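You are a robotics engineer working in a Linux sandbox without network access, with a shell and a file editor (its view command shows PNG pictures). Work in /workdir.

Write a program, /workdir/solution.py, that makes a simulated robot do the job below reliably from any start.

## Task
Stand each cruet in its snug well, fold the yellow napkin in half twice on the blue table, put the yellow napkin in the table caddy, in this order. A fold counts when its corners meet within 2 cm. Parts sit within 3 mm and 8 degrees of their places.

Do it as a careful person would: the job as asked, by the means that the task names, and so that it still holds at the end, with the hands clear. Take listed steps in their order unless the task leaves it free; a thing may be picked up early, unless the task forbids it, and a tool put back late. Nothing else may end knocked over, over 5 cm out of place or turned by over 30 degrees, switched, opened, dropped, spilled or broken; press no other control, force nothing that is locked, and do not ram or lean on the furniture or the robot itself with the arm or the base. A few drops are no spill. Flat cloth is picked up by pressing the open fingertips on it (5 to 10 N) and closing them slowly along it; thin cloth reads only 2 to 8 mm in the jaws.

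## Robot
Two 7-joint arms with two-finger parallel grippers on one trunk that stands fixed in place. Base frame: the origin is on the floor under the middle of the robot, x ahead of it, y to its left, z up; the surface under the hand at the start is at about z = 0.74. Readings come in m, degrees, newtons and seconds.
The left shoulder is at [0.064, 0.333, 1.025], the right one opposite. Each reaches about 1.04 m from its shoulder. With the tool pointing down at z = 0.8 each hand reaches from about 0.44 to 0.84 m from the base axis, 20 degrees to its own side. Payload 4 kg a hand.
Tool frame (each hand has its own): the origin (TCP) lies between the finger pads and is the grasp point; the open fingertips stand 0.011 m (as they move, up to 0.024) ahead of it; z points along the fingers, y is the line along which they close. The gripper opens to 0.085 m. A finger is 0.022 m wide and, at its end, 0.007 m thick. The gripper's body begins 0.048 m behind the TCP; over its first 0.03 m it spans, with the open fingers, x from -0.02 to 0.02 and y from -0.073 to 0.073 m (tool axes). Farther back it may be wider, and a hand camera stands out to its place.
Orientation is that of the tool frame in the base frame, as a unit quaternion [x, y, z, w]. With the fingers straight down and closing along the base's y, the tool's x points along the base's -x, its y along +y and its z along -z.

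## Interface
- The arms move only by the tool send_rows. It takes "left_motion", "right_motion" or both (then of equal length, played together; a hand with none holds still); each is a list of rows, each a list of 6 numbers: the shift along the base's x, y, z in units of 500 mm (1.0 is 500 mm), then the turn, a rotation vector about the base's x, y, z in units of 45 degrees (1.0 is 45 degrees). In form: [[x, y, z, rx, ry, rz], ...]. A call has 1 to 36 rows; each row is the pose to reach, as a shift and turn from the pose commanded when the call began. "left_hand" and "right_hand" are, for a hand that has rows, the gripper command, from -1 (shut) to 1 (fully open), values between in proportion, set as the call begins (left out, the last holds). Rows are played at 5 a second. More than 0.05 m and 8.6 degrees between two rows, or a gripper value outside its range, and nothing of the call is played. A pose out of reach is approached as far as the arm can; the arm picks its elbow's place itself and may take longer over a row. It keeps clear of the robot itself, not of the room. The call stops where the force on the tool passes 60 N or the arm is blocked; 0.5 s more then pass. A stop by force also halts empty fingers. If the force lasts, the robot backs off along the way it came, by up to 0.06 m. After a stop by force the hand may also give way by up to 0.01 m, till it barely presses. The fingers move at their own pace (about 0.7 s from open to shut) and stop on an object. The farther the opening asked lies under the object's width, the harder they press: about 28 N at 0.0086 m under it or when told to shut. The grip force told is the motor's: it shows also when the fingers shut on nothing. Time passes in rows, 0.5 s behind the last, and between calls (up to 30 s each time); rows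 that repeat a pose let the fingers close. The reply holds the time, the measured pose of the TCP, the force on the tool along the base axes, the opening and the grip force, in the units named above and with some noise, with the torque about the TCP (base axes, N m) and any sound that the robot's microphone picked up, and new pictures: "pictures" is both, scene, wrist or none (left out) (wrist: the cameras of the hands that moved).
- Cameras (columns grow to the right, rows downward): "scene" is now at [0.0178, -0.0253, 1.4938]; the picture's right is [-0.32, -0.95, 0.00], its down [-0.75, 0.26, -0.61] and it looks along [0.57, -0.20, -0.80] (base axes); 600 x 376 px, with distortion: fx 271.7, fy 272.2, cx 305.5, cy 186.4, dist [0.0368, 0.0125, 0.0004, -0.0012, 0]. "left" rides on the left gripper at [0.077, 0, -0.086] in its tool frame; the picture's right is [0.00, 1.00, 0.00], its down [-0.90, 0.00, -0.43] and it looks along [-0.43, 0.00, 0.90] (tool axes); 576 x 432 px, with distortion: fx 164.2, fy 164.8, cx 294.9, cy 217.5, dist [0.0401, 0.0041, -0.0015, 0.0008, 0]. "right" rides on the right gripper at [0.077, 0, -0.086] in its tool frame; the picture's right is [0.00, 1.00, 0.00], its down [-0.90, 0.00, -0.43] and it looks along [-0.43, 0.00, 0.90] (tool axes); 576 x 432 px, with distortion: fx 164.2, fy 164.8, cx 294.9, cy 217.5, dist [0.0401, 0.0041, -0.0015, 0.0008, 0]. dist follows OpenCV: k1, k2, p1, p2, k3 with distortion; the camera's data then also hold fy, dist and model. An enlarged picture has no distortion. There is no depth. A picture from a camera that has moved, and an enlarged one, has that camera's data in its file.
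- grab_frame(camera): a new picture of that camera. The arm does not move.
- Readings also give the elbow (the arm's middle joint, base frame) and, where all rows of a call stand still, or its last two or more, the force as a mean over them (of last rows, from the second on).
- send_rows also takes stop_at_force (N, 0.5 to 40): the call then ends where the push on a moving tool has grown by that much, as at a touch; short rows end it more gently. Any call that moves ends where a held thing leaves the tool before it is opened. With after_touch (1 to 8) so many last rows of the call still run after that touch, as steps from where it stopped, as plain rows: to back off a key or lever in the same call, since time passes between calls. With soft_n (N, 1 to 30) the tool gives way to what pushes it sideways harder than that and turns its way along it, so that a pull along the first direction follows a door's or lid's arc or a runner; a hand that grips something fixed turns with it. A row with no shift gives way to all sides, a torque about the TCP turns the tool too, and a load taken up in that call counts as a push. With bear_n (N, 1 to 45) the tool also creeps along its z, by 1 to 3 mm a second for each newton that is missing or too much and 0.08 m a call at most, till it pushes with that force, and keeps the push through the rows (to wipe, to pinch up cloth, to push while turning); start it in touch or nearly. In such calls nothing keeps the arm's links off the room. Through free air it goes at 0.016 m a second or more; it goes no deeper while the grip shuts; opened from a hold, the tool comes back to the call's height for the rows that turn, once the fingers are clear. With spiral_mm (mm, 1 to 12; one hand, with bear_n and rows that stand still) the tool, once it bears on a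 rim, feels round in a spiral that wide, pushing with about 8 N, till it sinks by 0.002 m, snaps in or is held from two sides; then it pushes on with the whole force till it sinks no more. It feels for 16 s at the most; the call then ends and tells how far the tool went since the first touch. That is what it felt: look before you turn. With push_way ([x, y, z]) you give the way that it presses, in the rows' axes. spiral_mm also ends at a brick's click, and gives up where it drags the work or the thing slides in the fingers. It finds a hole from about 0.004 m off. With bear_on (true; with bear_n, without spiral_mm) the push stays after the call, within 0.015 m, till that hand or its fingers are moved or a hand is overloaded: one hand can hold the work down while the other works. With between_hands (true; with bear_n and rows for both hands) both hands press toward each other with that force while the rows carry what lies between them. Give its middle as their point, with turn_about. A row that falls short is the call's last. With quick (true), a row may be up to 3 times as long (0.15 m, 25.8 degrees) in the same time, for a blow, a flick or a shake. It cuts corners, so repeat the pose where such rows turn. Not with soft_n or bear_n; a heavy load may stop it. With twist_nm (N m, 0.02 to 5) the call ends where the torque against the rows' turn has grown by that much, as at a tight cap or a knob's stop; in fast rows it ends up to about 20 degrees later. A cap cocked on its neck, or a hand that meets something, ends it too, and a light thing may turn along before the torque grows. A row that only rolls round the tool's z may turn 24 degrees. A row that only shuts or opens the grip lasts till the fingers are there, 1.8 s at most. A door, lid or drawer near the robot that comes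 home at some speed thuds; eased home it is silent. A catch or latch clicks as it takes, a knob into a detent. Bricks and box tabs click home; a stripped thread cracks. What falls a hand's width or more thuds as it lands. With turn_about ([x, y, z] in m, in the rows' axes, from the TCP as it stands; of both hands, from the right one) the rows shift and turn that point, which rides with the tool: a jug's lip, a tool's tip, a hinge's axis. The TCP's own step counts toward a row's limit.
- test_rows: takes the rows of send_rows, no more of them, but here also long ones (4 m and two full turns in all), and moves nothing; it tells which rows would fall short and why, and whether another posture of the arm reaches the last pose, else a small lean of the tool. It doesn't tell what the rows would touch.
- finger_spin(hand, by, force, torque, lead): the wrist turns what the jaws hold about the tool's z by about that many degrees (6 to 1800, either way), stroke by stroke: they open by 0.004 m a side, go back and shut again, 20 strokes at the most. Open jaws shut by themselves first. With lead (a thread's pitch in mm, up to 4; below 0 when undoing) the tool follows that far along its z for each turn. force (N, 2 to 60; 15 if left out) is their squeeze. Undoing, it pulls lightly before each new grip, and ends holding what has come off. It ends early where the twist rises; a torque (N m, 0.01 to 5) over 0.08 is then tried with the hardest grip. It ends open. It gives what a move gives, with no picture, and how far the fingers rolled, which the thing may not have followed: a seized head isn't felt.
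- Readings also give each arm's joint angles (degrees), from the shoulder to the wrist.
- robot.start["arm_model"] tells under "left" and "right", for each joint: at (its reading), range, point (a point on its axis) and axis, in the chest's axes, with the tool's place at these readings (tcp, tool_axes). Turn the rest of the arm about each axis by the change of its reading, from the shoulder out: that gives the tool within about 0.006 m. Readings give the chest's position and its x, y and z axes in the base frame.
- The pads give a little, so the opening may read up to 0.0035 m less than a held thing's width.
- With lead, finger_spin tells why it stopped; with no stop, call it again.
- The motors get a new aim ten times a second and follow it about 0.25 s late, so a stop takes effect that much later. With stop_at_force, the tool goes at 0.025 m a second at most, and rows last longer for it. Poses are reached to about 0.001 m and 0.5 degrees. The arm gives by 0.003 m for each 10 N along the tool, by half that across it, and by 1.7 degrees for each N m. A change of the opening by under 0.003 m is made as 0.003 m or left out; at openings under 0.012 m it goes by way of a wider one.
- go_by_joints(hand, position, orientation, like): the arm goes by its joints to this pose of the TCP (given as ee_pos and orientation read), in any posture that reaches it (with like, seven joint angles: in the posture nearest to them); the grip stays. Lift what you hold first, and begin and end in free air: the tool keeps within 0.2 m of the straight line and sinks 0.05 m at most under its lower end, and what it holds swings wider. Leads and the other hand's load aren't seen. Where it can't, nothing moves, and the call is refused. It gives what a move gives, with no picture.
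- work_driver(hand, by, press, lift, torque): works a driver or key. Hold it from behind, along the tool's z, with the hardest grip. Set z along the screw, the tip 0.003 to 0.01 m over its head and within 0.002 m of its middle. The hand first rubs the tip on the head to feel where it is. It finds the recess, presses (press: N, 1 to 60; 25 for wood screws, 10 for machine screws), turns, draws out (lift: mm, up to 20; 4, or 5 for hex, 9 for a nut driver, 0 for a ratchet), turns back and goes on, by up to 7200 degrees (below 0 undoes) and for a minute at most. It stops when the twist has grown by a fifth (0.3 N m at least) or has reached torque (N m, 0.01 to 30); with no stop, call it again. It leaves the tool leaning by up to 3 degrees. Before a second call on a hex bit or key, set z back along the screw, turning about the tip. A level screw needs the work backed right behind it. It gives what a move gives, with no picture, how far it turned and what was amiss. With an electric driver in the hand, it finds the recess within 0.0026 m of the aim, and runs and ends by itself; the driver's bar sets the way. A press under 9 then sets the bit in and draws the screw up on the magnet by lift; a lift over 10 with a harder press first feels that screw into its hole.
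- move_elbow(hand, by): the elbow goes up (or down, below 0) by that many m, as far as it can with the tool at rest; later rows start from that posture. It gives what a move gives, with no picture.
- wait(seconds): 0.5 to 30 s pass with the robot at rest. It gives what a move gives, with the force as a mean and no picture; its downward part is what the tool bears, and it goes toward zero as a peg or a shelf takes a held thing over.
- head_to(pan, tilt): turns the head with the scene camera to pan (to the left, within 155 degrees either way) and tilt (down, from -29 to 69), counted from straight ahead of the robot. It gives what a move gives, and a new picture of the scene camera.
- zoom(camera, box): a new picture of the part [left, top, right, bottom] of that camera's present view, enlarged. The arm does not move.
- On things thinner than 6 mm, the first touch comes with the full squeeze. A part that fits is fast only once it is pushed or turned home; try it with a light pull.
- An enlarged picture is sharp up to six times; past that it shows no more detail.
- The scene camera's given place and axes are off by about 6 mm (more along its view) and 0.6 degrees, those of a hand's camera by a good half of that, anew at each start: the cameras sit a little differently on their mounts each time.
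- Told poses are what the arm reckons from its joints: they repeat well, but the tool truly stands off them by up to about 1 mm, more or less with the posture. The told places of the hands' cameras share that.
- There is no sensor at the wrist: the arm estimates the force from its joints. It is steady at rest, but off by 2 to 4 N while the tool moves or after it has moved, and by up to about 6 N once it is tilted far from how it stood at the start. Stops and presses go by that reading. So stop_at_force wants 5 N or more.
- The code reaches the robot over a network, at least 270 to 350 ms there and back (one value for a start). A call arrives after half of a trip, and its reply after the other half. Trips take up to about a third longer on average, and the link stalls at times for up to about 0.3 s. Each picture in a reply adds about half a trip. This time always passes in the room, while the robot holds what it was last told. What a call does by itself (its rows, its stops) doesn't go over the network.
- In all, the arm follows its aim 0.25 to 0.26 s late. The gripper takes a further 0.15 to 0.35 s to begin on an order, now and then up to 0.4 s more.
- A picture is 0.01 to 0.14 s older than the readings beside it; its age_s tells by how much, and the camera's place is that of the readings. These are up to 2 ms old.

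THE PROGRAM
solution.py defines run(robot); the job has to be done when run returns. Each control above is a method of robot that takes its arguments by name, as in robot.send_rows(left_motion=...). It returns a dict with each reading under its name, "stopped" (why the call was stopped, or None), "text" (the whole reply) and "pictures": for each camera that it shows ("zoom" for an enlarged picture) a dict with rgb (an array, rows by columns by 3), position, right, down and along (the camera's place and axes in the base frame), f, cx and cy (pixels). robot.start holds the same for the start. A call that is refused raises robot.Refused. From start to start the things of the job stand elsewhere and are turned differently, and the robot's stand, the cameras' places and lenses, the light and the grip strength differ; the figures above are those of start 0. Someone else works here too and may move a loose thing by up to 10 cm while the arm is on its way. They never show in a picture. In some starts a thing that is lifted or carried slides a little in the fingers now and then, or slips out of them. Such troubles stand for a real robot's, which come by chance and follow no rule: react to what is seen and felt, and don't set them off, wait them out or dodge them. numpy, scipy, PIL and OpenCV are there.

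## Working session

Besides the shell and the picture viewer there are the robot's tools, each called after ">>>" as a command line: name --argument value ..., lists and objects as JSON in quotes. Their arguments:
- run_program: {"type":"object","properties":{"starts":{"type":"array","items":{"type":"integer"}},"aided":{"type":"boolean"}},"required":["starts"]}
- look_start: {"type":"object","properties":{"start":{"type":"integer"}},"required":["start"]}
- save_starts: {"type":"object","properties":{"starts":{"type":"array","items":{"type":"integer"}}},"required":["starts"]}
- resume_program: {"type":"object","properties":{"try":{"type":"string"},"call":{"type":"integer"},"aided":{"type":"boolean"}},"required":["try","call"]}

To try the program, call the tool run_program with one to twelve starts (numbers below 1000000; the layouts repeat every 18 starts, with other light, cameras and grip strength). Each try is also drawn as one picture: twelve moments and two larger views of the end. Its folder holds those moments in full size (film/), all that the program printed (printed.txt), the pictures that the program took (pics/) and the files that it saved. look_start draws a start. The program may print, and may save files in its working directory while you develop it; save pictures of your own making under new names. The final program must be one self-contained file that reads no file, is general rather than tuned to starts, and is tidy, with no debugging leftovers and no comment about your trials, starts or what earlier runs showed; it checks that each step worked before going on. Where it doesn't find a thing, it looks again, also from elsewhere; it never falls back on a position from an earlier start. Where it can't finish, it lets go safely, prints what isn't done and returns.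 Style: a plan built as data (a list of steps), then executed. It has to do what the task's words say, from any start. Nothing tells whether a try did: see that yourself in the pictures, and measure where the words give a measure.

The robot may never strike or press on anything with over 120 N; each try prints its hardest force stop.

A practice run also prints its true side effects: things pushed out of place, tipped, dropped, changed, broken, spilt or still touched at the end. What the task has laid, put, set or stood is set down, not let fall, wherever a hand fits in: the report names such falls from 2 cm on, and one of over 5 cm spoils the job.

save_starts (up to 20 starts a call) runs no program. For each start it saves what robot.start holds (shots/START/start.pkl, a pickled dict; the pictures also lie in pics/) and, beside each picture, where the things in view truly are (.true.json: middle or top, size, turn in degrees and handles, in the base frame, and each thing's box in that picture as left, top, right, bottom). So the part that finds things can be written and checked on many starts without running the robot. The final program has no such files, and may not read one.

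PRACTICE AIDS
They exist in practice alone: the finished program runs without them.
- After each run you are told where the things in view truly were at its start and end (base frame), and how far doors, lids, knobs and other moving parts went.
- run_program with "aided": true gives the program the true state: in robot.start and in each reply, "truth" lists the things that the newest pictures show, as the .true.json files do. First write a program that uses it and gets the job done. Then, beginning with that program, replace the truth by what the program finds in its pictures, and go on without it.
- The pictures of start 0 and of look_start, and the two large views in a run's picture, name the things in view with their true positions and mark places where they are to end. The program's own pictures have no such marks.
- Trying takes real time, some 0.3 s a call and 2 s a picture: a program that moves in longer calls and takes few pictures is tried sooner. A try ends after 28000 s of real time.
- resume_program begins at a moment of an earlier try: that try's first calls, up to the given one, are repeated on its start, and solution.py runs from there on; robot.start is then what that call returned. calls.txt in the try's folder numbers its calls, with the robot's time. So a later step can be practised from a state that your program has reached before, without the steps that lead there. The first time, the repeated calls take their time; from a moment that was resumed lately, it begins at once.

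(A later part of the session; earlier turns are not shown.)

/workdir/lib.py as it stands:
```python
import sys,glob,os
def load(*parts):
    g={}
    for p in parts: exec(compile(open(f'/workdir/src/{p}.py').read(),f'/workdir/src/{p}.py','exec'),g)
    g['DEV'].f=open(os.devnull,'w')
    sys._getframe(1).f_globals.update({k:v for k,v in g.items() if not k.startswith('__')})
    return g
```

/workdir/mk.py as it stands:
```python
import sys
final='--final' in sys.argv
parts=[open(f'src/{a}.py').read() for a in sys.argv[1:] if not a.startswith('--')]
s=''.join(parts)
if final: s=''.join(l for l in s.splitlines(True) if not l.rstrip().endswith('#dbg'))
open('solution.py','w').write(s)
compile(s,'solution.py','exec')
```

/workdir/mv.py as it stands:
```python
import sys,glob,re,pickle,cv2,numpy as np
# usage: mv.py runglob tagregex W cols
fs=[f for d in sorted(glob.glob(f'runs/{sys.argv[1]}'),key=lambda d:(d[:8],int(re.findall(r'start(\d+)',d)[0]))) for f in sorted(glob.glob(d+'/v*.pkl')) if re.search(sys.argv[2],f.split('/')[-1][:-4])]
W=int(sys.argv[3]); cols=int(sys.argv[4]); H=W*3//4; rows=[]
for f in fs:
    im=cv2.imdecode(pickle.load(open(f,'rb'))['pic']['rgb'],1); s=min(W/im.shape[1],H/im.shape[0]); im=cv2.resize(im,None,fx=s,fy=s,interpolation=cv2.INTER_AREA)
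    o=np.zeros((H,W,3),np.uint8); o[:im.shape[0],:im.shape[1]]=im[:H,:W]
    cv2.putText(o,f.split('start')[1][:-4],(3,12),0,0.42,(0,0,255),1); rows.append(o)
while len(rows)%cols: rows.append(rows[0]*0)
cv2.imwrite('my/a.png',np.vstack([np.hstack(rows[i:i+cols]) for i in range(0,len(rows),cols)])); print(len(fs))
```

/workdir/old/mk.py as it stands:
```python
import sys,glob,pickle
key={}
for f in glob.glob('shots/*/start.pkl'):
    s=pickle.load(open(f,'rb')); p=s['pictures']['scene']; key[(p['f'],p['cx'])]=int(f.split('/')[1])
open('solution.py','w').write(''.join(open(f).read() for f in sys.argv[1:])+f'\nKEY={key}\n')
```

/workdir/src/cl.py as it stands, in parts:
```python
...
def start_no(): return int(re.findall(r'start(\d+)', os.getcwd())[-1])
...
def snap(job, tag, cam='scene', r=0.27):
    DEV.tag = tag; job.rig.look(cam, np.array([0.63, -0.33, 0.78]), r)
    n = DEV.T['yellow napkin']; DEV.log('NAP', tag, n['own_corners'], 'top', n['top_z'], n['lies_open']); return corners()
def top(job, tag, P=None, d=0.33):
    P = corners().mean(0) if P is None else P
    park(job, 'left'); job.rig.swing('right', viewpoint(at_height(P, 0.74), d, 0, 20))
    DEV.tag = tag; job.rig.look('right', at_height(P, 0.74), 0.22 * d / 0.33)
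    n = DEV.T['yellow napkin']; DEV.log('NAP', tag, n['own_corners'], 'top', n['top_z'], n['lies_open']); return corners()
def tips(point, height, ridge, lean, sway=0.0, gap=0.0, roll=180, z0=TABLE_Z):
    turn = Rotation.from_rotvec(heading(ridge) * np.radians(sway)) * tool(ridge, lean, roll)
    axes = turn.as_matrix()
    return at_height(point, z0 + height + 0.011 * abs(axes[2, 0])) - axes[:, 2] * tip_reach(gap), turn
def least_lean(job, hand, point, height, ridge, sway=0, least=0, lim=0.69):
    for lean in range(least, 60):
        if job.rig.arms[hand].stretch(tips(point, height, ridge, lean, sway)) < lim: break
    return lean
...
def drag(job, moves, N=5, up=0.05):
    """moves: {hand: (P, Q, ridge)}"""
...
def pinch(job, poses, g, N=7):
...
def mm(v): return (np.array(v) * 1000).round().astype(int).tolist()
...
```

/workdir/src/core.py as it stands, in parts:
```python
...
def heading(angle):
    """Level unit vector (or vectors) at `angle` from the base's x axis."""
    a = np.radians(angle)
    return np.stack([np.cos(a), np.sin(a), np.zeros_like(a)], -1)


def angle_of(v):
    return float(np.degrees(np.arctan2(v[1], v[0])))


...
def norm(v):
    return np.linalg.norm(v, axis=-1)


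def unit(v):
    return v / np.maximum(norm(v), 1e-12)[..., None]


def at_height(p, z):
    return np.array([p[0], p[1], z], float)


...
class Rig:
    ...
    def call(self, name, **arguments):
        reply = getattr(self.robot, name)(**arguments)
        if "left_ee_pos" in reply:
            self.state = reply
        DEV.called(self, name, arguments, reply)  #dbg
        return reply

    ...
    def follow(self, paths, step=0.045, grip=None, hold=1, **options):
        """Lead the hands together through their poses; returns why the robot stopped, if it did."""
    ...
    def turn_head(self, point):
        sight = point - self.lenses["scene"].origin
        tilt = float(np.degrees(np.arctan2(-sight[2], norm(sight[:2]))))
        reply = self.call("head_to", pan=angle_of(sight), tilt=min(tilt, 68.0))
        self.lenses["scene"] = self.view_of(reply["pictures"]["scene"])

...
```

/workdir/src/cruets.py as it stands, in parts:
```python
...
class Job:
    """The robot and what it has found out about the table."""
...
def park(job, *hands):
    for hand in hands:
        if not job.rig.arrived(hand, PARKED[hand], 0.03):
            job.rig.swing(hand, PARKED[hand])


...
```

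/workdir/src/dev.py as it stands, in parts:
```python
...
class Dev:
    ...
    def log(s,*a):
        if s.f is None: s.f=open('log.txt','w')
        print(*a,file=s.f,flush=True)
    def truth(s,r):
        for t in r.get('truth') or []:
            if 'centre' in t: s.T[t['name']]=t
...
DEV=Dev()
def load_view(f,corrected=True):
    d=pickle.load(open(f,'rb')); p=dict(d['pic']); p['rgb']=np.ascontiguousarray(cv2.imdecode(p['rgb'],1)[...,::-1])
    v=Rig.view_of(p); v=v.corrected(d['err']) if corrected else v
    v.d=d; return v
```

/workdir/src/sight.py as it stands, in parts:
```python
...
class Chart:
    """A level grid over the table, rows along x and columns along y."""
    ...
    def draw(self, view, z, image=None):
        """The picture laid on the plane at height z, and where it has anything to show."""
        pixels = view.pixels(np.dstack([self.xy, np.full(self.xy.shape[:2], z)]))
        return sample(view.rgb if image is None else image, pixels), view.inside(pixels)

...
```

```bash
cd /workdir; python mv.py '015_start*' '_(flat|hang|laid|f1|f2)$' 330 5; grep -h "NAP\|mid\|GAPS\|short" runs/015_start0/log.txt runs/015_start36/log.txt | cut -c1-200 | head -40
```

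```text
26
NAP start [[0.79, -0.19, 0.741], [0.648, -0.19, 0.741], [0.512, -0.48, 0.741], [0.683, -0.476, 0.741]] top 0.781 0.48
NAP d1 [[0.79, -0.176, 0.741], [0.464, -0.167, 0.741], [0.485, -0.499, 0.741], [0.67, -0.466, 0.741]] top 0.772 0.77
NAP d0 [[0.813, -0.17, 0.741], [0.48, -0.159, 0.741], [0.482, -0.494, 0.741], [0.671, -0.464, 0.741]] top 0.769 0.81
NAP flat [[0.829, -0.169, 0.741], [0.51, -0.214, 0.741], [0.52, -0.524, 0.743], [0.785, -0.49, 0.741]] top 0.769 0.86
mid [ 0.6695 -0.1915  0.741 ] [ 0.6839 -0.5187  0.743 ] 0.27753387384618877 -88.1523897340054 left edge 0.32215834615915195
GAPS [0.002, 0.002]
short [[0, 0, 0], [0, 0, 0]]
NAP hang [[0.704, -0.15, 0.765], [0.698, -0.172, 0.772], [0.686, -0.504, 0.773], [0.691, -0.481, 0.79]] top 0.933 0.12
short [[0, 0, -1], [0, -1, 0]]
NAP laid [[0.637, -0.15, 0.741], [0.621, -0.176, 0.741], [0.613, -0.514, 0.741], [0.621, -0.485, 0.742]] top 0.77 0.5
NAP f1 [[0.637, -0.149, 0.741], [0.621, -0.176, 0.741], [0.615, -0.512, 0.741], [0.623, -0.483, 0.741]] top 0.762 0.51
GAPS [0.002]
NAP hang2 [[0.668, -0.427, 0.78], [0.459, -0.305, 0.741], [0.643, -0.511, 0.741], [0.639, -0.476, 0.79]] top 0.937 0.25
NAP laid2 [[0.638, -0.332, 0.741], [0.454, -0.305, 0.741], [0.63, -0.505, 0.741], [0.618, -0.363, 0.753]] top 0.788 0.29
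NAP f2 [[0.637, -0.333, 0.742], [0.454, -0.305, 0.741], [0.63, -0.505, 0.741], [0.617, -0.365, 0.753]] top 0.787 0.29
NAP start [[0.79, -0.19, 0.741], [0.648, -0.19, 0.741], [0.512, -0.48, 0.741], [0.683, -0.477, 0.741]] top 0.781 0.48
NAP d1 [[0.788, -0.173, 0.741], [0.463, -0.15, 0.741], [0.494, -0.477, 0.741], [0.653, -0.458, 0.741]] top 0.774 0.74
NAP d0 [[0.814, -0.172, 0.741], [0.481, -0.14, 0.741], [0.491, -0.473, 0.741], [0.654, -0.454, 0.741]] top 0.766 0.77
NAP flat [[0.841, -0.171, 0.741], [0.52, -0.216, 0.741], [0.538, -0.525, 0.743], [0.791, -0.488, 0.741]] top 0.769 0.87
mid [ 0.6805 -0.1935  0.741 ] [ 0.7017 -0.5155  0.743 ] 0.272663183824966 -86.66614933846343 left edge 0.3241388591329339
GAPS [0.0024, 0.0018]
short [[4, 16, 0], [0, -1, 0]]
NAP hang [[0.459, -0.433, 0.764], [0.479, -0.465, 0.777], [0.777, -0.518, 0.771], [0.787, -0.469, 0.768]] top 0.929 0.12
short [[2, -177, 135], [0, -177, 131]]
NAP laid [[0.455, -0.417, 0.741], [0.478, -0.452, 0.751], [0.789, -0.476, 0.744], [0.784, -0.435, 0.741]] top 0.904 0.13
NAP f1 [[0.46, -0.418, 0.741], [0.49, -0.464, 0.741], [0.772, -0.47, 0.745], [0.786, -0.444, 0.741]] top 0.775 0.3
GAPS [0.0, 0.0021]
short [[0, 0, -1], [0, 1, 0]]
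NAP hang2 [[0.642, -0.295, 0.764], [0.673, -0.323, 0.747], [0.656, -0.377, 0.743], [0.703, -0.301, 0.755]] top 0.929 0.14
short [[-1, 0, 1], [0, 0, -1]]
NAP laid2 [[0.581, -0.284, 0.747], [0.591, -0.323, 0.756], [0.602, -0.391, 0.741], [0.614, -0.293, 0.741]] top 0.788 0.19
NAP f2 [[0.582, -0.283, 0.743], [0.594, -0.324, 0.756], [0.601, -0.391, 0.742], [0.616, -0.298, 0.741]] top 0.789 0.19
```

View /workdir/my/a.png

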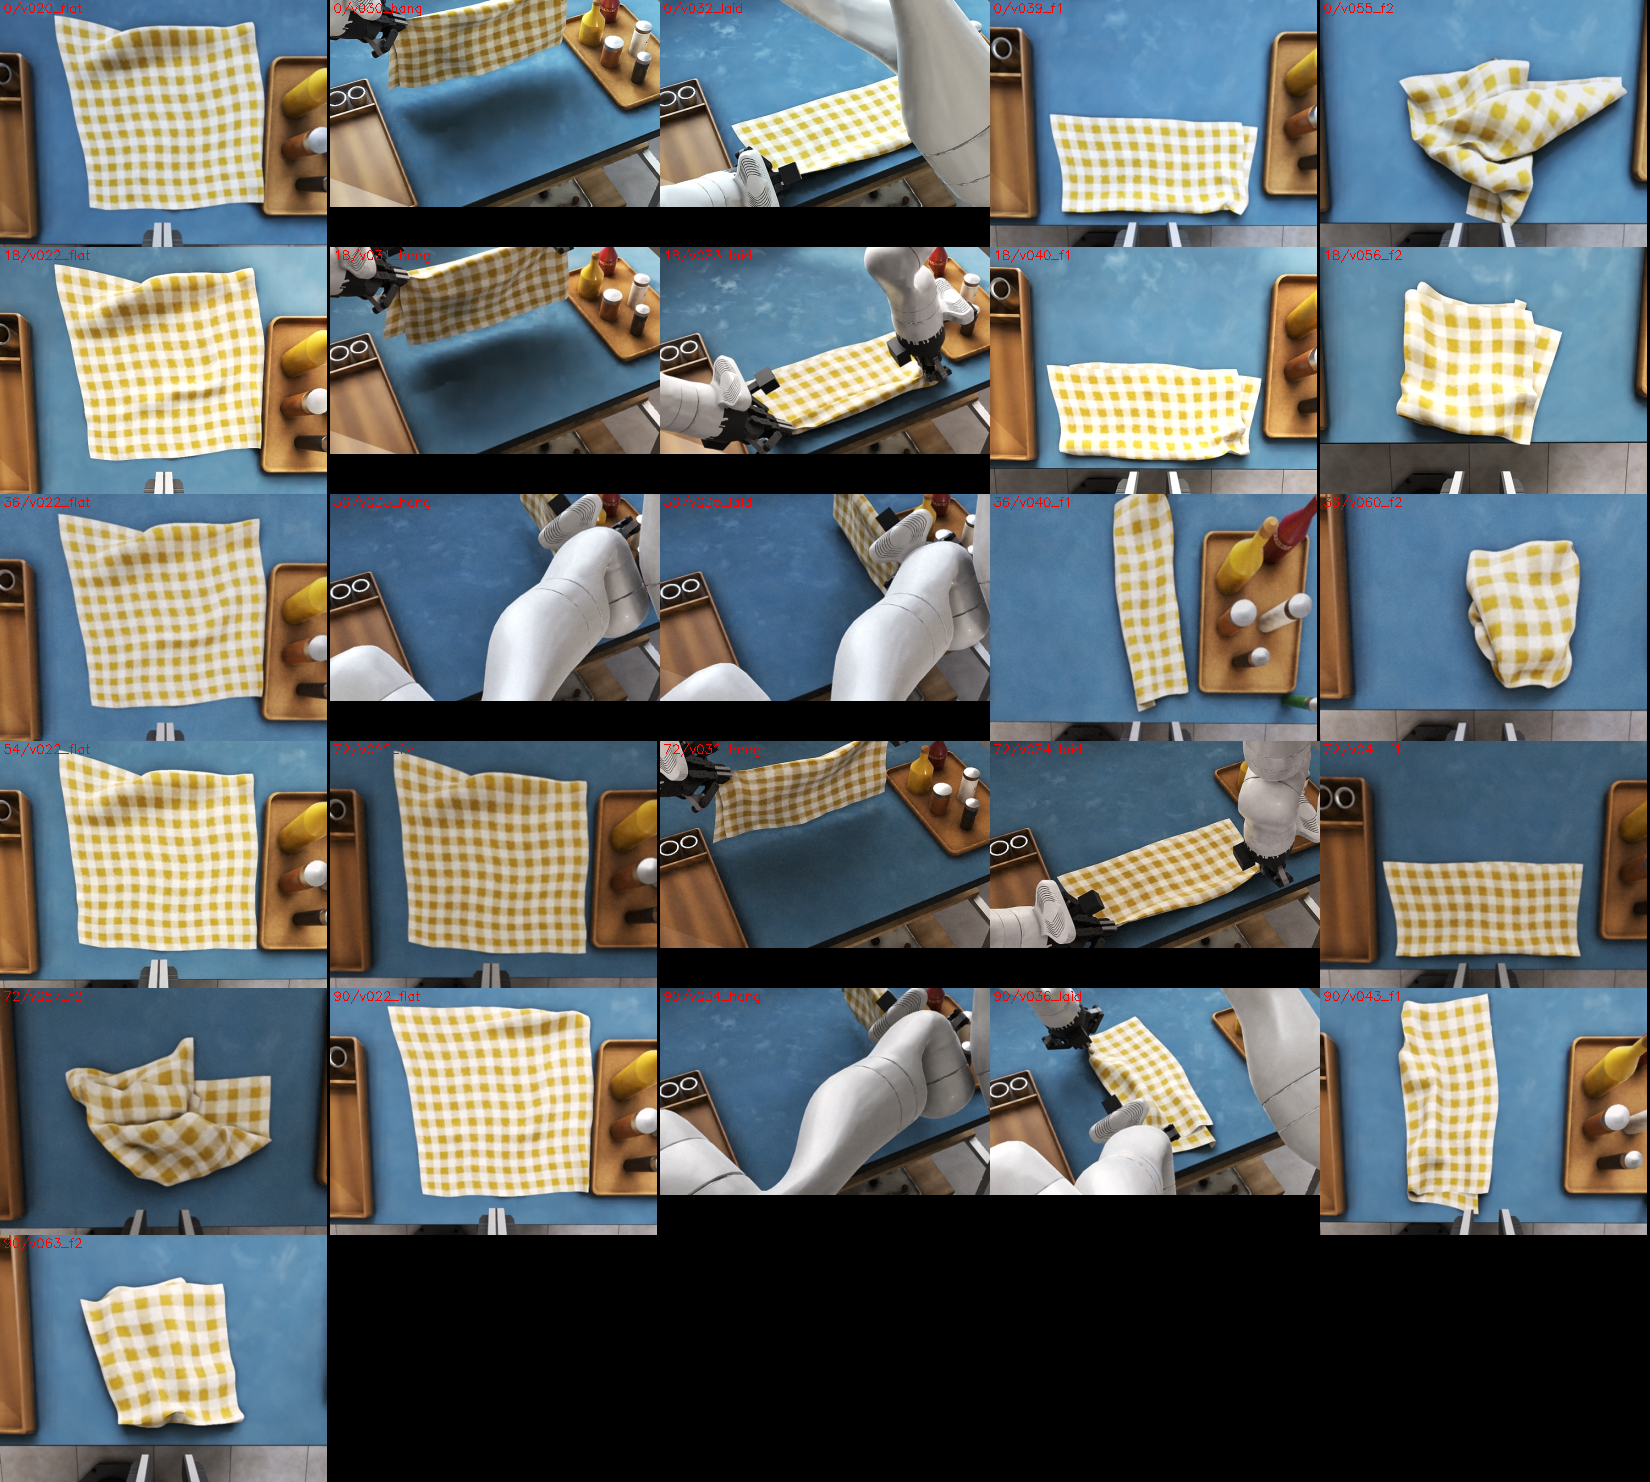

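```bash
cd /workdir; cat > t8.py <<'E'
from lib import *; load('core','dev','sight')
ims=[]
for d,tag in [('015_start72','flat'),('015_start90','flat'),('015_start72','f1'),('015_start18','f1')]:
    v=load_view(sorted(glob.glob(f'runs/{d}/v*_{tag}.pkl'))[0],False); n=[t for t in v.d['truth'] if t['name']=='yellow napkin'][0]
    ch=Chart((0.44,-0.56),(0.88,-0.10),0.0007); im=ch.draw(v,0.742)[0].copy()
    for c in n['own_corners']:
        i,j=(np.array(c[:2])-ch.low)/ch.cell; cv2.circle(im,(int(j),int(i)),4,(255,0,0),1)
    ims.append(im[::-1,::-1]); print(n['own_corners'])
cv2.imwrite('my/a.png',np.vstack([np.hstack(ims[i:i+2]) for i in range(0,len(ims),2)])[...,::-1])
E
python t8.py; grep -h "NAP\|mid" runs/015_start72/log.txt runs/015_start18/log.txt | grep -v "2 \[" | cut -c1-200 | head -40
```

```text
[[0.832, -0.181, 0.741], [0.509, -0.19, 0.741], [0.486, -0.52, 0.741], [0.749, -0.496, 0.741]]
[[0.82, -0.167, 0.741], [0.499, -0.214, 0.741], [0.503, -0.524, 0.742], [0.773, -0.492, 0.741]]
[[0.635, -0.137, 0.741], [0.623, -0.161, 0.741], [0.63, -0.493, 0.741], [0.628, -0.471, 0.742]]
[[0.622, -0.145, 0.741], [0.622, -0.185, 0.741], [0.601, -0.52, 0.741], [0.617, -0.475, 0.741]]
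NAP start [[0.79, -0.19, 0.741], [0.648, -0.19, 0.741], [0.512, -0.48, 0.741], [0.683, -0.477, 0.741]] top 0.781 0.48
NAP d1 [[0.789, -0.171, 0.741], [0.467, -0.155, 0.741], [0.451, -0.486, 0.741], [0.675, -0.463, 0.741]] top 0.773 0.82
NAP d0 [[0.815, -0.171, 0.741], [0.483, -0.144, 0.741], [0.444, -0.475, 0.741], [0.675, -0.461, 0.741]] top 0.766 0.86
NAP flat [[0.832, -0.181, 0.741], [0.509, -0.19, 0.741], [0.486, -0.52, 0.741], [0.749, -0.496, 0.741]] top 0.766 0.88
mid [ 0.6705 -0.1855  0.741 ] [ 0.6496 -0.5314  0.741 ] 0.2965357813654247 -93.98689487980161 left edge 0.32312536266904207
NAP hang [[0.703, -0.136, 0.764], [0.695, -0.163, 0.774], [0.691, -0.492, 0.762], [0.696, -0.469, 0.771]] top 0.93 0.13
NAP laid [[0.635, -0.137, 0.741], [0.622, -0.161, 0.741], [0.63, -0.493, 0.741], [0.628, -0.471, 0.742]] top 0.769 0.5
NAP f1 [[0.635, -0.137, 0.741], [0.623, -0.161, 0.741], [0.63, -0.493, 0.741], [0.628, -0.471, 0.742]] top 0.756 0.52
NAP start [[0.79, -0.19, 0.741], [0.648, -0.19, 0.741], [0.512, -0.48, 0.741], [0.683, -0.477, 0.741]] top 0.781 0.48
NAP d1 [[0.782, -0.168, 0.741], [0.476, -0.157, 0.741], [0.497, -0.479, 0.741], [0.654, -0.459, 0.741]] top 0.776 0.72
NAP d0 [[0.815, -0.173, 0.741], [0.482, -0.142, 0.741], [0.495, -0.474, 0.741], [0.656, -0.456, 0.741]] top 0.769 0.77
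NAP flat [[0.845, -0.172, 0.741], [0.524, -0.216, 0.741], [0.541, -0.525, 0.743], [0.805, -0.49, 0.741]] top 0.77 0.87
mid [ 0.6845 -0.194   0.741 ] [ 0.7048 -0.516   0.743 ] 0.2726290760069042 -86.85097958115242 left edge 0.3240015432062014
NAP hang [[0.703, -0.14, 0.784], [0.693, -0.182, 0.764], [0.672, -0.512, 0.775], [0.715, -0.456, 0.774]] top 0.93 0.14
NAP laid [[0.622, -0.145, 0.741], [0.622, -0.185, 0.741], [0.601, -0.52, 0.741], [0.617, -0.475, 0.741]] top 0.77 0.49
NAP f1 [[0.622, -0.145, 0.741], [0.622, -0.185, 0.741], [0.601, -0.52, 0.741], [0.617, -0.475, 0.741]] top 0.768 0.51
```

View /workdir/my/a.png

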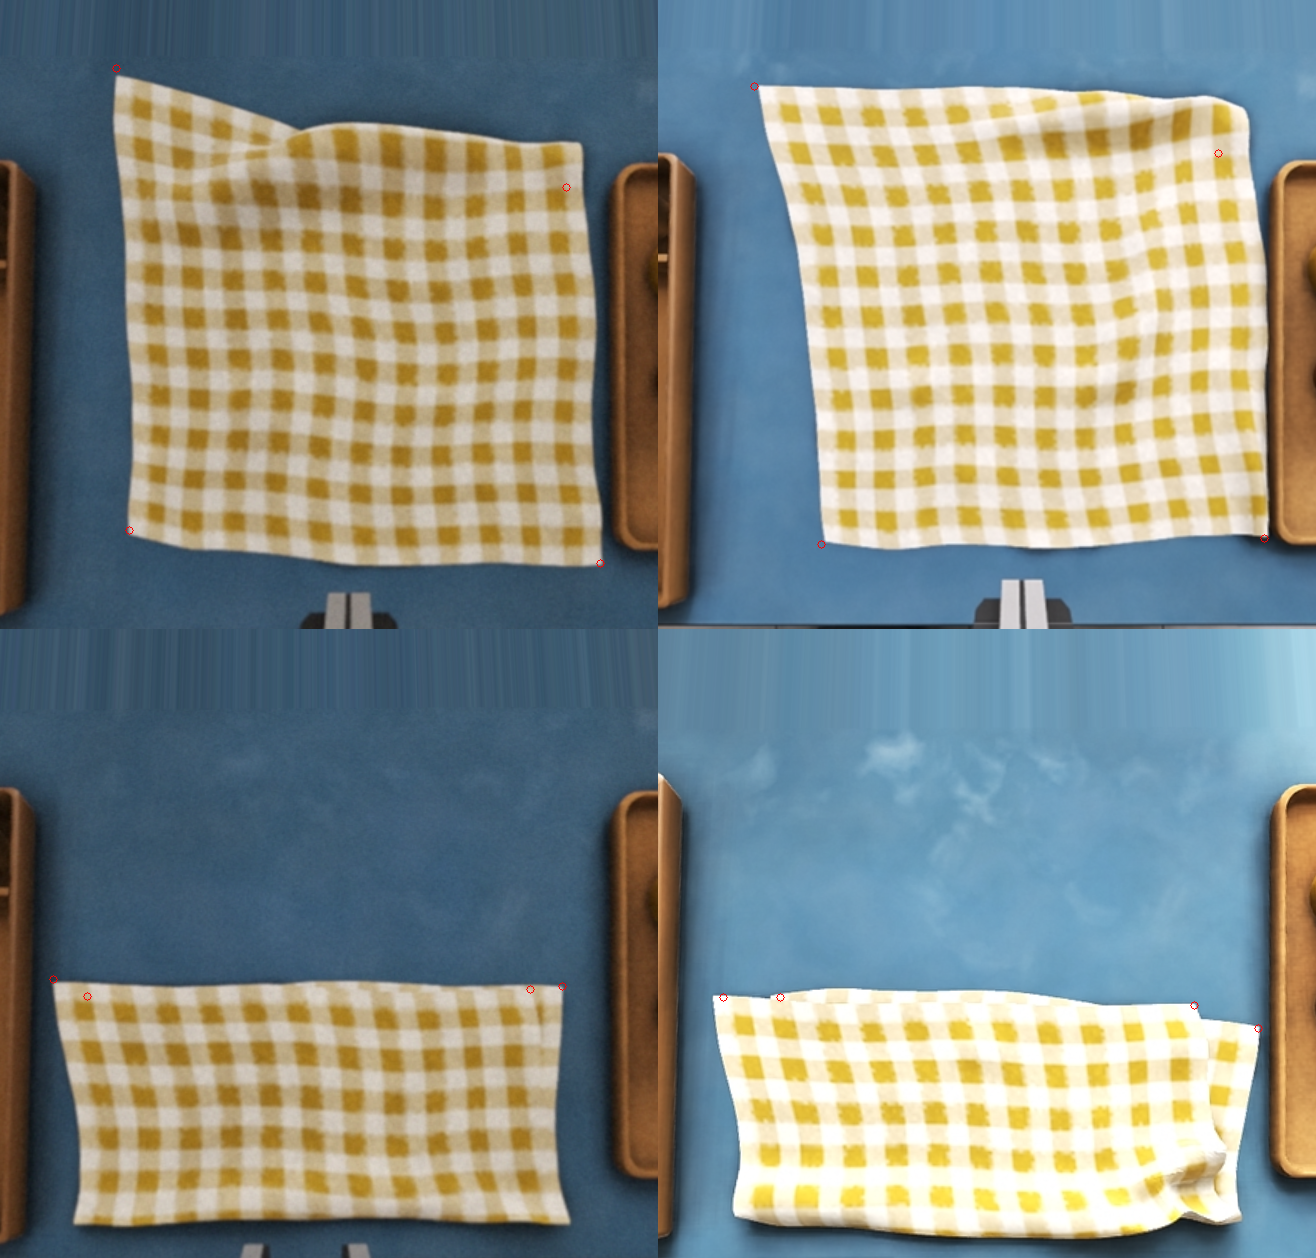

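```bash
cd /workdir; cat > src/x3.py <<'E'

def run(robot):
    job = Job(robot); rig = job.rig; DEV.truth(robot.start); k = start_no() // 18
    park(job, 'left'); rig.turn_head(np.array([0.6, -0.3, 0.74]))
    c = snap(job, 'start'); X, Y = heading(0), heading(90); g = 0.04
    drag(job, {'right': (c[1] - X * 0.004 - Y * 0.02, np.array([0.465, -0.17, 0]), -10)}); c = snap(job, 'd1')
    P = c[3] + Y * 0.025
    if k == 0:
        drag(job, {'right': (P, np.array([0.77, -0.46, 0]), 0)})
    if k == 1:
        H = c[1] + X * 0.015 - Y * 0.015
        drag(job, {'left': (H, H, -50), 'right': (P, np.array([0.785, -0.47, 0]), 0)})
    if k == 2:
        drag(job, {'right': (P, np.array([0.77, -0.46, 0]), 0)}); c = snap(job, 'd3')
        H = c[0] - X * 0.03 - Y * 0.03; P = c[2] + X * 0.02 + Y * 0.02
        drag(job, {'left': (H, H, -35), 'right': (P, P - X * 0.04, 0)})
    c = top(job, 'flat')
    e = unit(at_height(c[1] - c[2], 0)); ridge = angle_of(-e)
    ML = c[1] + unit(c[0] - c[1]) * 0.164; MR = c[2] + unit(c[3] - Y * 0.02 - c[2]) * 0.164
    P = {'left': ML - e * 0.025, 'right': MR + e * 0.025}; span = norm((P['left'] - P['right'])[:2]); ridge = angle_of(MR - ML)
    DEV.log('mid', ML, MR, span, ridge, 'left edge', norm(c[0] - c[1]))
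    lean = {'left': least_lean(job, 'left', P['left'], 0.06, ridge), 'right': 5}
    pinch(job, {h: tips(P[h], 0.004, ridge, lean[h], gap=g) for h in P}, g)
    def both(mid, ht, u, sway, sp=0, dz=0): return {h: tips(np.r_[mid[:2], 0] + heading(u) * s * (span + sp) / 2, ht + s * dz, u, lean[h], sway) for h, s in (('left', -1), ('right', 1))}
    def go(pts, **kw):
        w = [both(*p) for p in pts]; rig.follow({h: [q[h] for q in w] for h in P}, **kw)
    def say(tag):
        c = snap(job, tag); print(tag, mm(c[0] - c[1]), mm(c[3] - c[2]), 'w', mm(norm(c[0] - c[3])), mm(norm(c[1] - c[2])), 'z', mm(c[:, 2].mean() - 0.74))
    M = (P['left'] + P['right']) / 2; E = np.array([0.58, -0.32, 0])
    go([(M, 0.09, ridge, 0), (E, 0.20, -90, 0)], step=0.015, hold=4); say('hang')
    rig.call('wait', seconds=10); say('wait')
    go([(E, h, -90, 0) for h in (0.245, 0.20, 0.245, 0.20, 0.245, 0.20)], step=0.046, hold=6); say('shake')
    go([(E + Y * y, 0.2, -90, 0) for y in (0.04, 0, 0.04, 0, 0.04, 0)], step=0.046, hold=6); say('shakey')
    go([(E, 0.2, -90, 0, 0.012)], step=0.003, hold=4); say('wide')
    go([(E, 0.2, -90, 0, -0.02)], step=0.005, hold=4); say('slack')
    go([(E, 0.22, -90, 0, 0, 0.04)], step=0.01, hold=4); say('slant')
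    go([(E, 0.2, -90, 0)], step=0.01, hold=4); say('back')
E
python mk.py core dev sight cruets cl x3
```

```text
(no output)
```

>>> run_program --starts '[0,18,36]' --aided true

```text
start 0: the program ran to its end; ended at 102 s after 39 calls; force stops 0; side effects: yellow napkin is still touched; picture: runs/016_start0/film.png
truly, at the start (base frame, m): table caddy middle [0.61, 0.027, 0.753], turned -91.0 degrees; oil cruet middle [0.687, -0.572, 0.798], turned 10.0 degrees; vinegar cruet middle [0.732, -0.641, 0.793], turned -144.0 degrees; mustard cruet middle [0.613, -0.571, 0.776], turned 31.0 degrees; salt cruet middle [0.618, -0.639, 0.782], turned -41.0 degrees; pepper cruet middle [0.552, -0.595, 0.779], turned -15.0 degrees; herb cruet middle [0.484, -0.691, 0.77], turned -21.0 degrees; yellow napkin middle [0.66, -0.336, 0.749], its own corners [[0.79, -0.19, 0.741], [0.648, -0.19, 0.741], [0.512, -0.48, 0.741], [0.683, -0.476, 0.741]], 48% lying open; blue table top [0.813, -0.26, 0.74], turned -90.0 degrees; table caddy top [0.577, 0.028, 0.747], turned -91.0 degrees; cork tray middle [0.628, -0.61, 0.747], turned -90.0 degrees
truly, at the end (base frame, m): table caddy middle [0.61, 0.027, 0.753], turned -91.0 degrees; oil cruet middle [0.687, -0.572, 0.798], turned 10.0 degrees; vinegar cruet middle [0.732, -0.641, 0.793], turned -144.0 degrees; mustard cruet middle [0.613, -0.571, 0.776], turned 31.0 degrees; salt cruet middle [0.618, -0.639, 0.782], turned -41.0 degrees; pepper cruet middle [0.552, -0.595, 0.779], turned -15.0 degrees; herb cruet middle [0.484, -0.691, 0.77], turned -21.0 degrees; yellow napkin middle [0.579, -0.319, 0.865], its own corners [[0.586, -0.13, 0.801], [0.572, -0.163, 0.774], [0.573, -0.498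, 0.79], [0.583, -0.465, 0.796]], 11% lying open; blue table top [0.813, -0.26, 0.74], turned -90.0 degrees; table caddy top [0.577, 0.028, 0.747], turned -91.0 degrees; cork tray middle [0.628, -0.61, 0.747], turned -90.0 degrees
hang [11, 34, 28] [8, 34, 6] w 334 334 z 52
wait [12, 34, 28] [7, 34, 6] w 334 334 z 52
shake [6, 33, 27] [9, 33, 6] w 334 334 z 52
shakey [5, 33, 26] [10, 34, 6] w 334 335 z 52
wide [15, 36, 26] [7, 32, 7] w 334 330 z 53
slack [-5, 31, 29] [6, 29, 2] w 332 330 z 51
slant [17, 43, 16] [28, 24, 0] w 315 301 z 76
back [13, 32, 27] [10, 33, 6] w 334 335 z 50

start 18: the program ran to its end; ended at 117 s after 49 calls; force stops 0; side effects: yellow napkin is still touched; picture: runs/016_start18/film.png
truly, at the start (base frame, m): table caddy middle [0.61, 0.027, 0.753], turned -91.0 degrees; oil cruet middle [0.687, -0.572, 0.798], turned 10.0 degrees; vinegar cruet middle [0.732, -0.641, 0.793], turned -144.0 degrees; mustard cruet middle [0.613, -0.571, 0.776], turned 31.0 degrees; salt cruet middle [0.618, -0.639, 0.782], turned -41.0 degrees; pepper cruet middle [0.552, -0.595, 0.779], turned -15.0 degrees; herb cruet middle [0.484, -0.691, 0.77], turned -21.0 degrees; yellow napkin middle [0.66, -0.337, 0.749], its own corners [[0.79, -0.19, 0.741], [0.648, -0.19, 0.741], [0.512, -0.48, 0.741], [0.683, -0.477, 0.741]], 48% lying open; blue table top [0.813, -0.26, 0.74], turned -90.0 degrees; table caddy top [0.577, 0.028, 0.747], turned -91.0 degrees; cork tray middle [0.628, -0.61, 0.747], turned -90.0 degrees
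truly, at the end (base frame, m): table caddy middle [0.609, 0.029, 0.753], turned -92.0 degrees; oil cruet middle [0.687, -0.572, 0.798], turned 10.0 degrees; vinegar cruet middle [0.732, -0.641, 0.793], turned -144.0 degrees; mustard cruet middle [0.613, -0.571, 0.776], turned 31.0 degrees; salt cruet middle [0.618, -0.639, 0.782], turned -41.0 degrees; pepper cruet middle [0.552, -0.595, 0.779], turned -15.0 degrees; herb cruet middle [0.484, -0.691, 0.77], turned -21.0 degrees; yellow napkin middle [0.574, -0.323, 0.844], its own corners [[0.588, -0.174, 0.877], [0.512, -0.167, 0.741], [0.551, -0.495, 0.742], [0.573, -0.475, 0.926]], 23% lying open; blue table top [0.813, -0.26, 0.74], turned -90.0 degrees; table caddy top [0.576, 0.03, 0.747], turned -92.0 degrees; cork tray middle [0.628, -0.61, 0.747], turned -90.0 degrees
hang [107, -5, 165] [115, 8, 186] w 314 328 z 89
wait [107, -6, 164] [115, 8, 186] w 313 328 z 89
shake [68, -6, 166] [68, 12, 185] w 313 330 z 89
shakey [84, -15, 166] [87, 2, 185] w 313 330 z 89
wide [45, -29, 138] [85, -2, 185] w 302 330 z 82
slack [52, -17, 144] [88, 8, 185] w 304 330 z 83
slant [39, 6, 120] [53, 55, 237] w 298 320 z 94
back [76, -7, 136] [22, 20, 184] w 305 330 z 82

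start 36: the program ran to its end; ended at 131 s after 50 calls; force stops 0; side effects: yellow napkin is still touched; picture: runs/016_start36/film.png
truly, at the start (base frame, m): table caddy middle [0.61, 0.027, 0.753], turned -91.0 degrees; oil cruet middle [0.687, -0.572, 0.798], turned 10.0 degrees; vinegar cruet middle [0.732, -0.641, 0.793], turned -144.0 degrees; mustard cruet middle [0.613, -0.571, 0.776], turned 31.0 degrees; salt cruet middle [0.618, -0.639, 0.782], turned -41.0 degrees; pepper cruet middle [0.552, -0.595, 0.779], turned -15.0 degrees; herb cruet middle [0.484, -0.691, 0.77], turned -21.0 degrees; yellow napkin middle [0.66, -0.337, 0.749], its own corners [[0.79, -0.19, 0.741], [0.648, -0.19, 0.741], [0.512, -0.48, 0.741], [0.683, -0.477, 0.741]], 48% lying open; blue table top [0.813, -0.26, 0.74], turned -90.0 degrees; table caddy top [0.577, 0.028, 0.747], turned -91.0 degrees; cork tray middle [0.628, -0.61, 0.747], turned -90.0 degrees
truly, at the end (base frame, m): table caddy middle [0.61, 0.027, 0.753], turned -91.0 degrees; oil cruet middle [0.687, -0.572, 0.798], turned 10.0 degrees; vinegar cruet middle [0.732, -0.641, 0.793], turned -144.0 degrees; mustard cruet middle [0.613, -0.571, 0.776], turned 31.0 degrees; salt cruet middle [0.618, -0.639, 0.782], turned -41.0 degrees; pepper cruet middle [0.552, -0.595, 0.779], turned -15.0 degrees; herb cruet middle [0.484, -0.691, 0.77], turned -21.0 degrees; yellow napkin middle [0.578, -0.32, 0.867], its own corners [[0.596, -0.136, 0.787], [0.58, -0.163, 0.801], [0.572, -0.491, 0.789], [0.571, -0.468, 0.794]], 12% lying open; blue table top [0.813, -0.26, 0.74], turned -90.0 degrees; table caddy top [0.577, 0.028, 0.747], turned -91.0 degrees; cork tray middle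 [0.628, -0.61, 0.747], turned -90.0 degrees
hang [9, 42, -11] [-1, 24, 5] w 334 315 z 52
wait [10, 41, -11] [0, 25, 5] w 333 317 z 52
shake [10, 36, -12] [-2, 23, 5] w 334 320 z 53
shakey [10, 35, -12] [-2, 21, 5] w 335 320 z 53
wide [7, 42, -11] [-1, 19, 7] w 333 309 z 52
slack [-4, 38, -14] [1, 26, 4] w 329 317 z 54
slant [16, 32, -7] [17, 33, -2] w 318 317 z 76
back [15, 27, -14] [-1, 22, 5] w 334 328 z 53
```

```bash
cd /workdir; python mv.py '016_start*' '_(d1|flat|hang|back)$' 440 4; grep -h "NAP [df]\|mid\|GAPS" runs/016_start*/log.txt | cut -c1-200 | head -40
```

```text
12
NAP d1 [[0.797, -0.174, 0.741], [0.466, -0.148, 0.741], [0.473, -0.481, 0.741], [0.66, -0.458, 0.741]] top 0.771 0.78
NAP flat [[0.812, -0.163, 0.741], [0.492, -0.206, 0.741], [0.507, -0.524, 0.744], [0.774, -0.48, 0.741]] top 0.771 0.88
mid [ 0.6545 -0.1842  0.741 ] [ 0.6703 -0.5093  0.7422] 0.2755430561148224 -87.21948740110838 left edge 0.32287613724151254
GAPS [0.0024, 0.002]
NAP d1 [[0.69, -0.098, 0.741], [0.47, -0.138, 0.741], [0.482, -0.463, 0.741], [0.624, -0.412, 0.741]] top 0.763 0.64
NAP flat [[0.702, -0.101, 0.741], [0.47, -0.138, 0.741], [0.481, -0.464, 0.741], [0.621, -0.413, 0.741]] top 0.762 0.67
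mid [ 0.632  -0.1122  0.741 ] [ 0.6411 -0.4285  0.741 ] 0.2665067645394071 -88.34008100670385 left edge 0.23493190502781863
GAPS [0.0009, 0.0021]
NAP d1 [[0.794, -0.17, 0.741], [0.468, -0.141, 0.741], [0.442, -0.471, 0.741], [0.667, -0.456, 0.741]] top 0.772 0.82
NAP d3 [[0.824, -0.168, 0.741], [0.503, -0.203, 0.741], [0.504, -0.525, 0.741], [0.775, -0.485, 0.741]] top 0.77 0.88
NAP flat [[0.821, -0.168, 0.741], [0.498, -0.189, 0.741], [0.476, -0.515, 0.741], [0.739, -0.489, 0.741]] top 0.758 0.91
mid [ 0.6617 -0.1784  0.741 ] [ 0.64   -0.5113  0.741 ] 0.2836060779276348 -93.72904866463904 left edge 0.32368194265358696
GAPS [0.0021, 0.0024]
```

View /workdir/my/a.png

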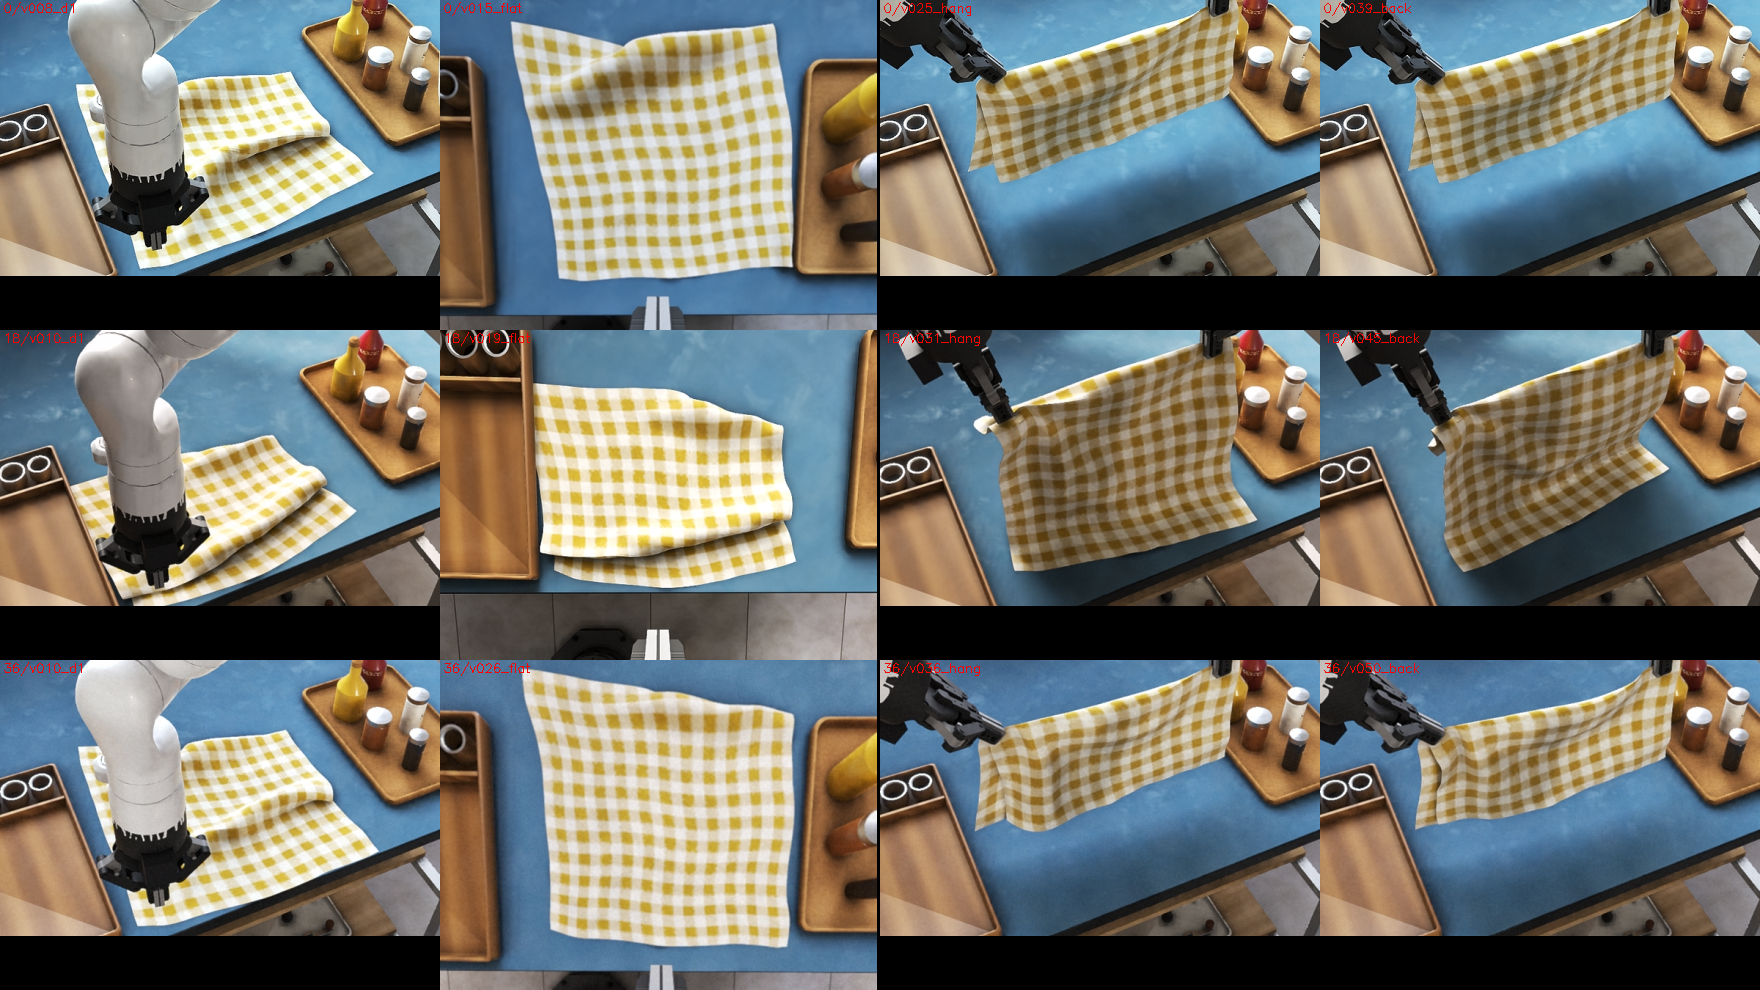

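```bash
cd /workdir; cat > src/x3.py <<'E'

def run(robot):
    job = Job(robot); rig = job.rig; DEV.truth(robot.start); k = start_no() // 18
    park(job, 'left'); rig.turn_head(np.array([0.6, -0.3, 0.74]))
    c = snap(job, 'start'); X, Y = heading(0), heading(90); g = 0.04
    drag(job, {'right': (c[1] - X * 0.014 - Y * 0.025, np.array([0.46, -0.17, 0]), 0)}); c = snap(job, 'd1')
    P = c[3] + Y * 0.025; H = c[1] + X * 0.015 - Y * 0.015
    drag(job, {'left': (H, H, -50), 'right': (P, H + heading(-44) * 0.37, 0)}); c = top(job, 'd3')
    if k < 2:
        P = c[3] + Y * 0.015 - X * 0.0; H = c[1] + X * 0.015 - Y * 0.015
        drag(job, {'left': (H, H, -50), 'right': (P, P + heading(-30) * [0.04, 0.07][k], 0)}, N=7)
    if k == 2:
        H = c[0] - X * 0.02 - Y * 0.02; P = c[2] + X * 0.02 + Y * 0.02
        drag(job, {'left': (H, H + heading(60) * 0.05, -35), 'right': (P, P, 0)}, N=7)
    c = top(job, 'flat')
    e = unit(at_height(c[1] - c[2], 0)); ridge = angle_of(-e)
    ML = c[1] + unit(c[0] - c[1]) * 0.166; MR = c[2] + unit(c[3] - Y * 0.02 - c[2]) * 0.166
    P = {'left': ML - e * 0.025, 'right': MR + e * 0.025}; span = norm((P['left'] - P['right'])[:2]); ridge = angle_of(MR - ML)
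    DEV.log('mid', ML, MR, span, ridge, 'left edge', norm(c[0] - c[1]))
    lean = {'left': least_lean(job, 'left', P['left'], 0.06, ridge), 'right': 5}
    pinch(job, {h: tips(P[h], 0.004, ridge, lean[h], gap=g) for h in P}, g)
    def both(mid, ht, u, sway, sp=0, dz=0): return {h: tips(np.r_[mid[:2], 0] + heading(u) * s * (span + sp) / 2, ht + s * dz, u, lean[h], sway) for h, s in (('left', -1), ('right', 1))}
    def go(pts, **kw):
        w = [both(*p) for p in pts]; rig.follow({h: [q[h] for q in w] for h in P}, **kw)
    def say(tag):
        c = snap(job, tag); print(tag, mm(c[0] - c[1]), mm(c[3] - c[2]), 'w', mm(norm(c[0] - c[3])), mm(norm(c[1] - c[2])), 'z', mm(c[:, 2].mean() - 0.74))
    M = (P['left'] + P['right']) / 2; E = np.array([0.58, -0.32, 0])
    go([(M, 0.09, ridge, 0), (E, 0.20, -90, 0)], step=0.015, hold=4); say('hang')
    go([(E + Y * y, 0.2, -90, 0) for y in (0.04, 0, 0.04, 0, 0.04, 0)], step=0.046, hold=6); say('shakey')
E
python mk.py core dev sight cruets cl x3
```

```text
(no output)
```

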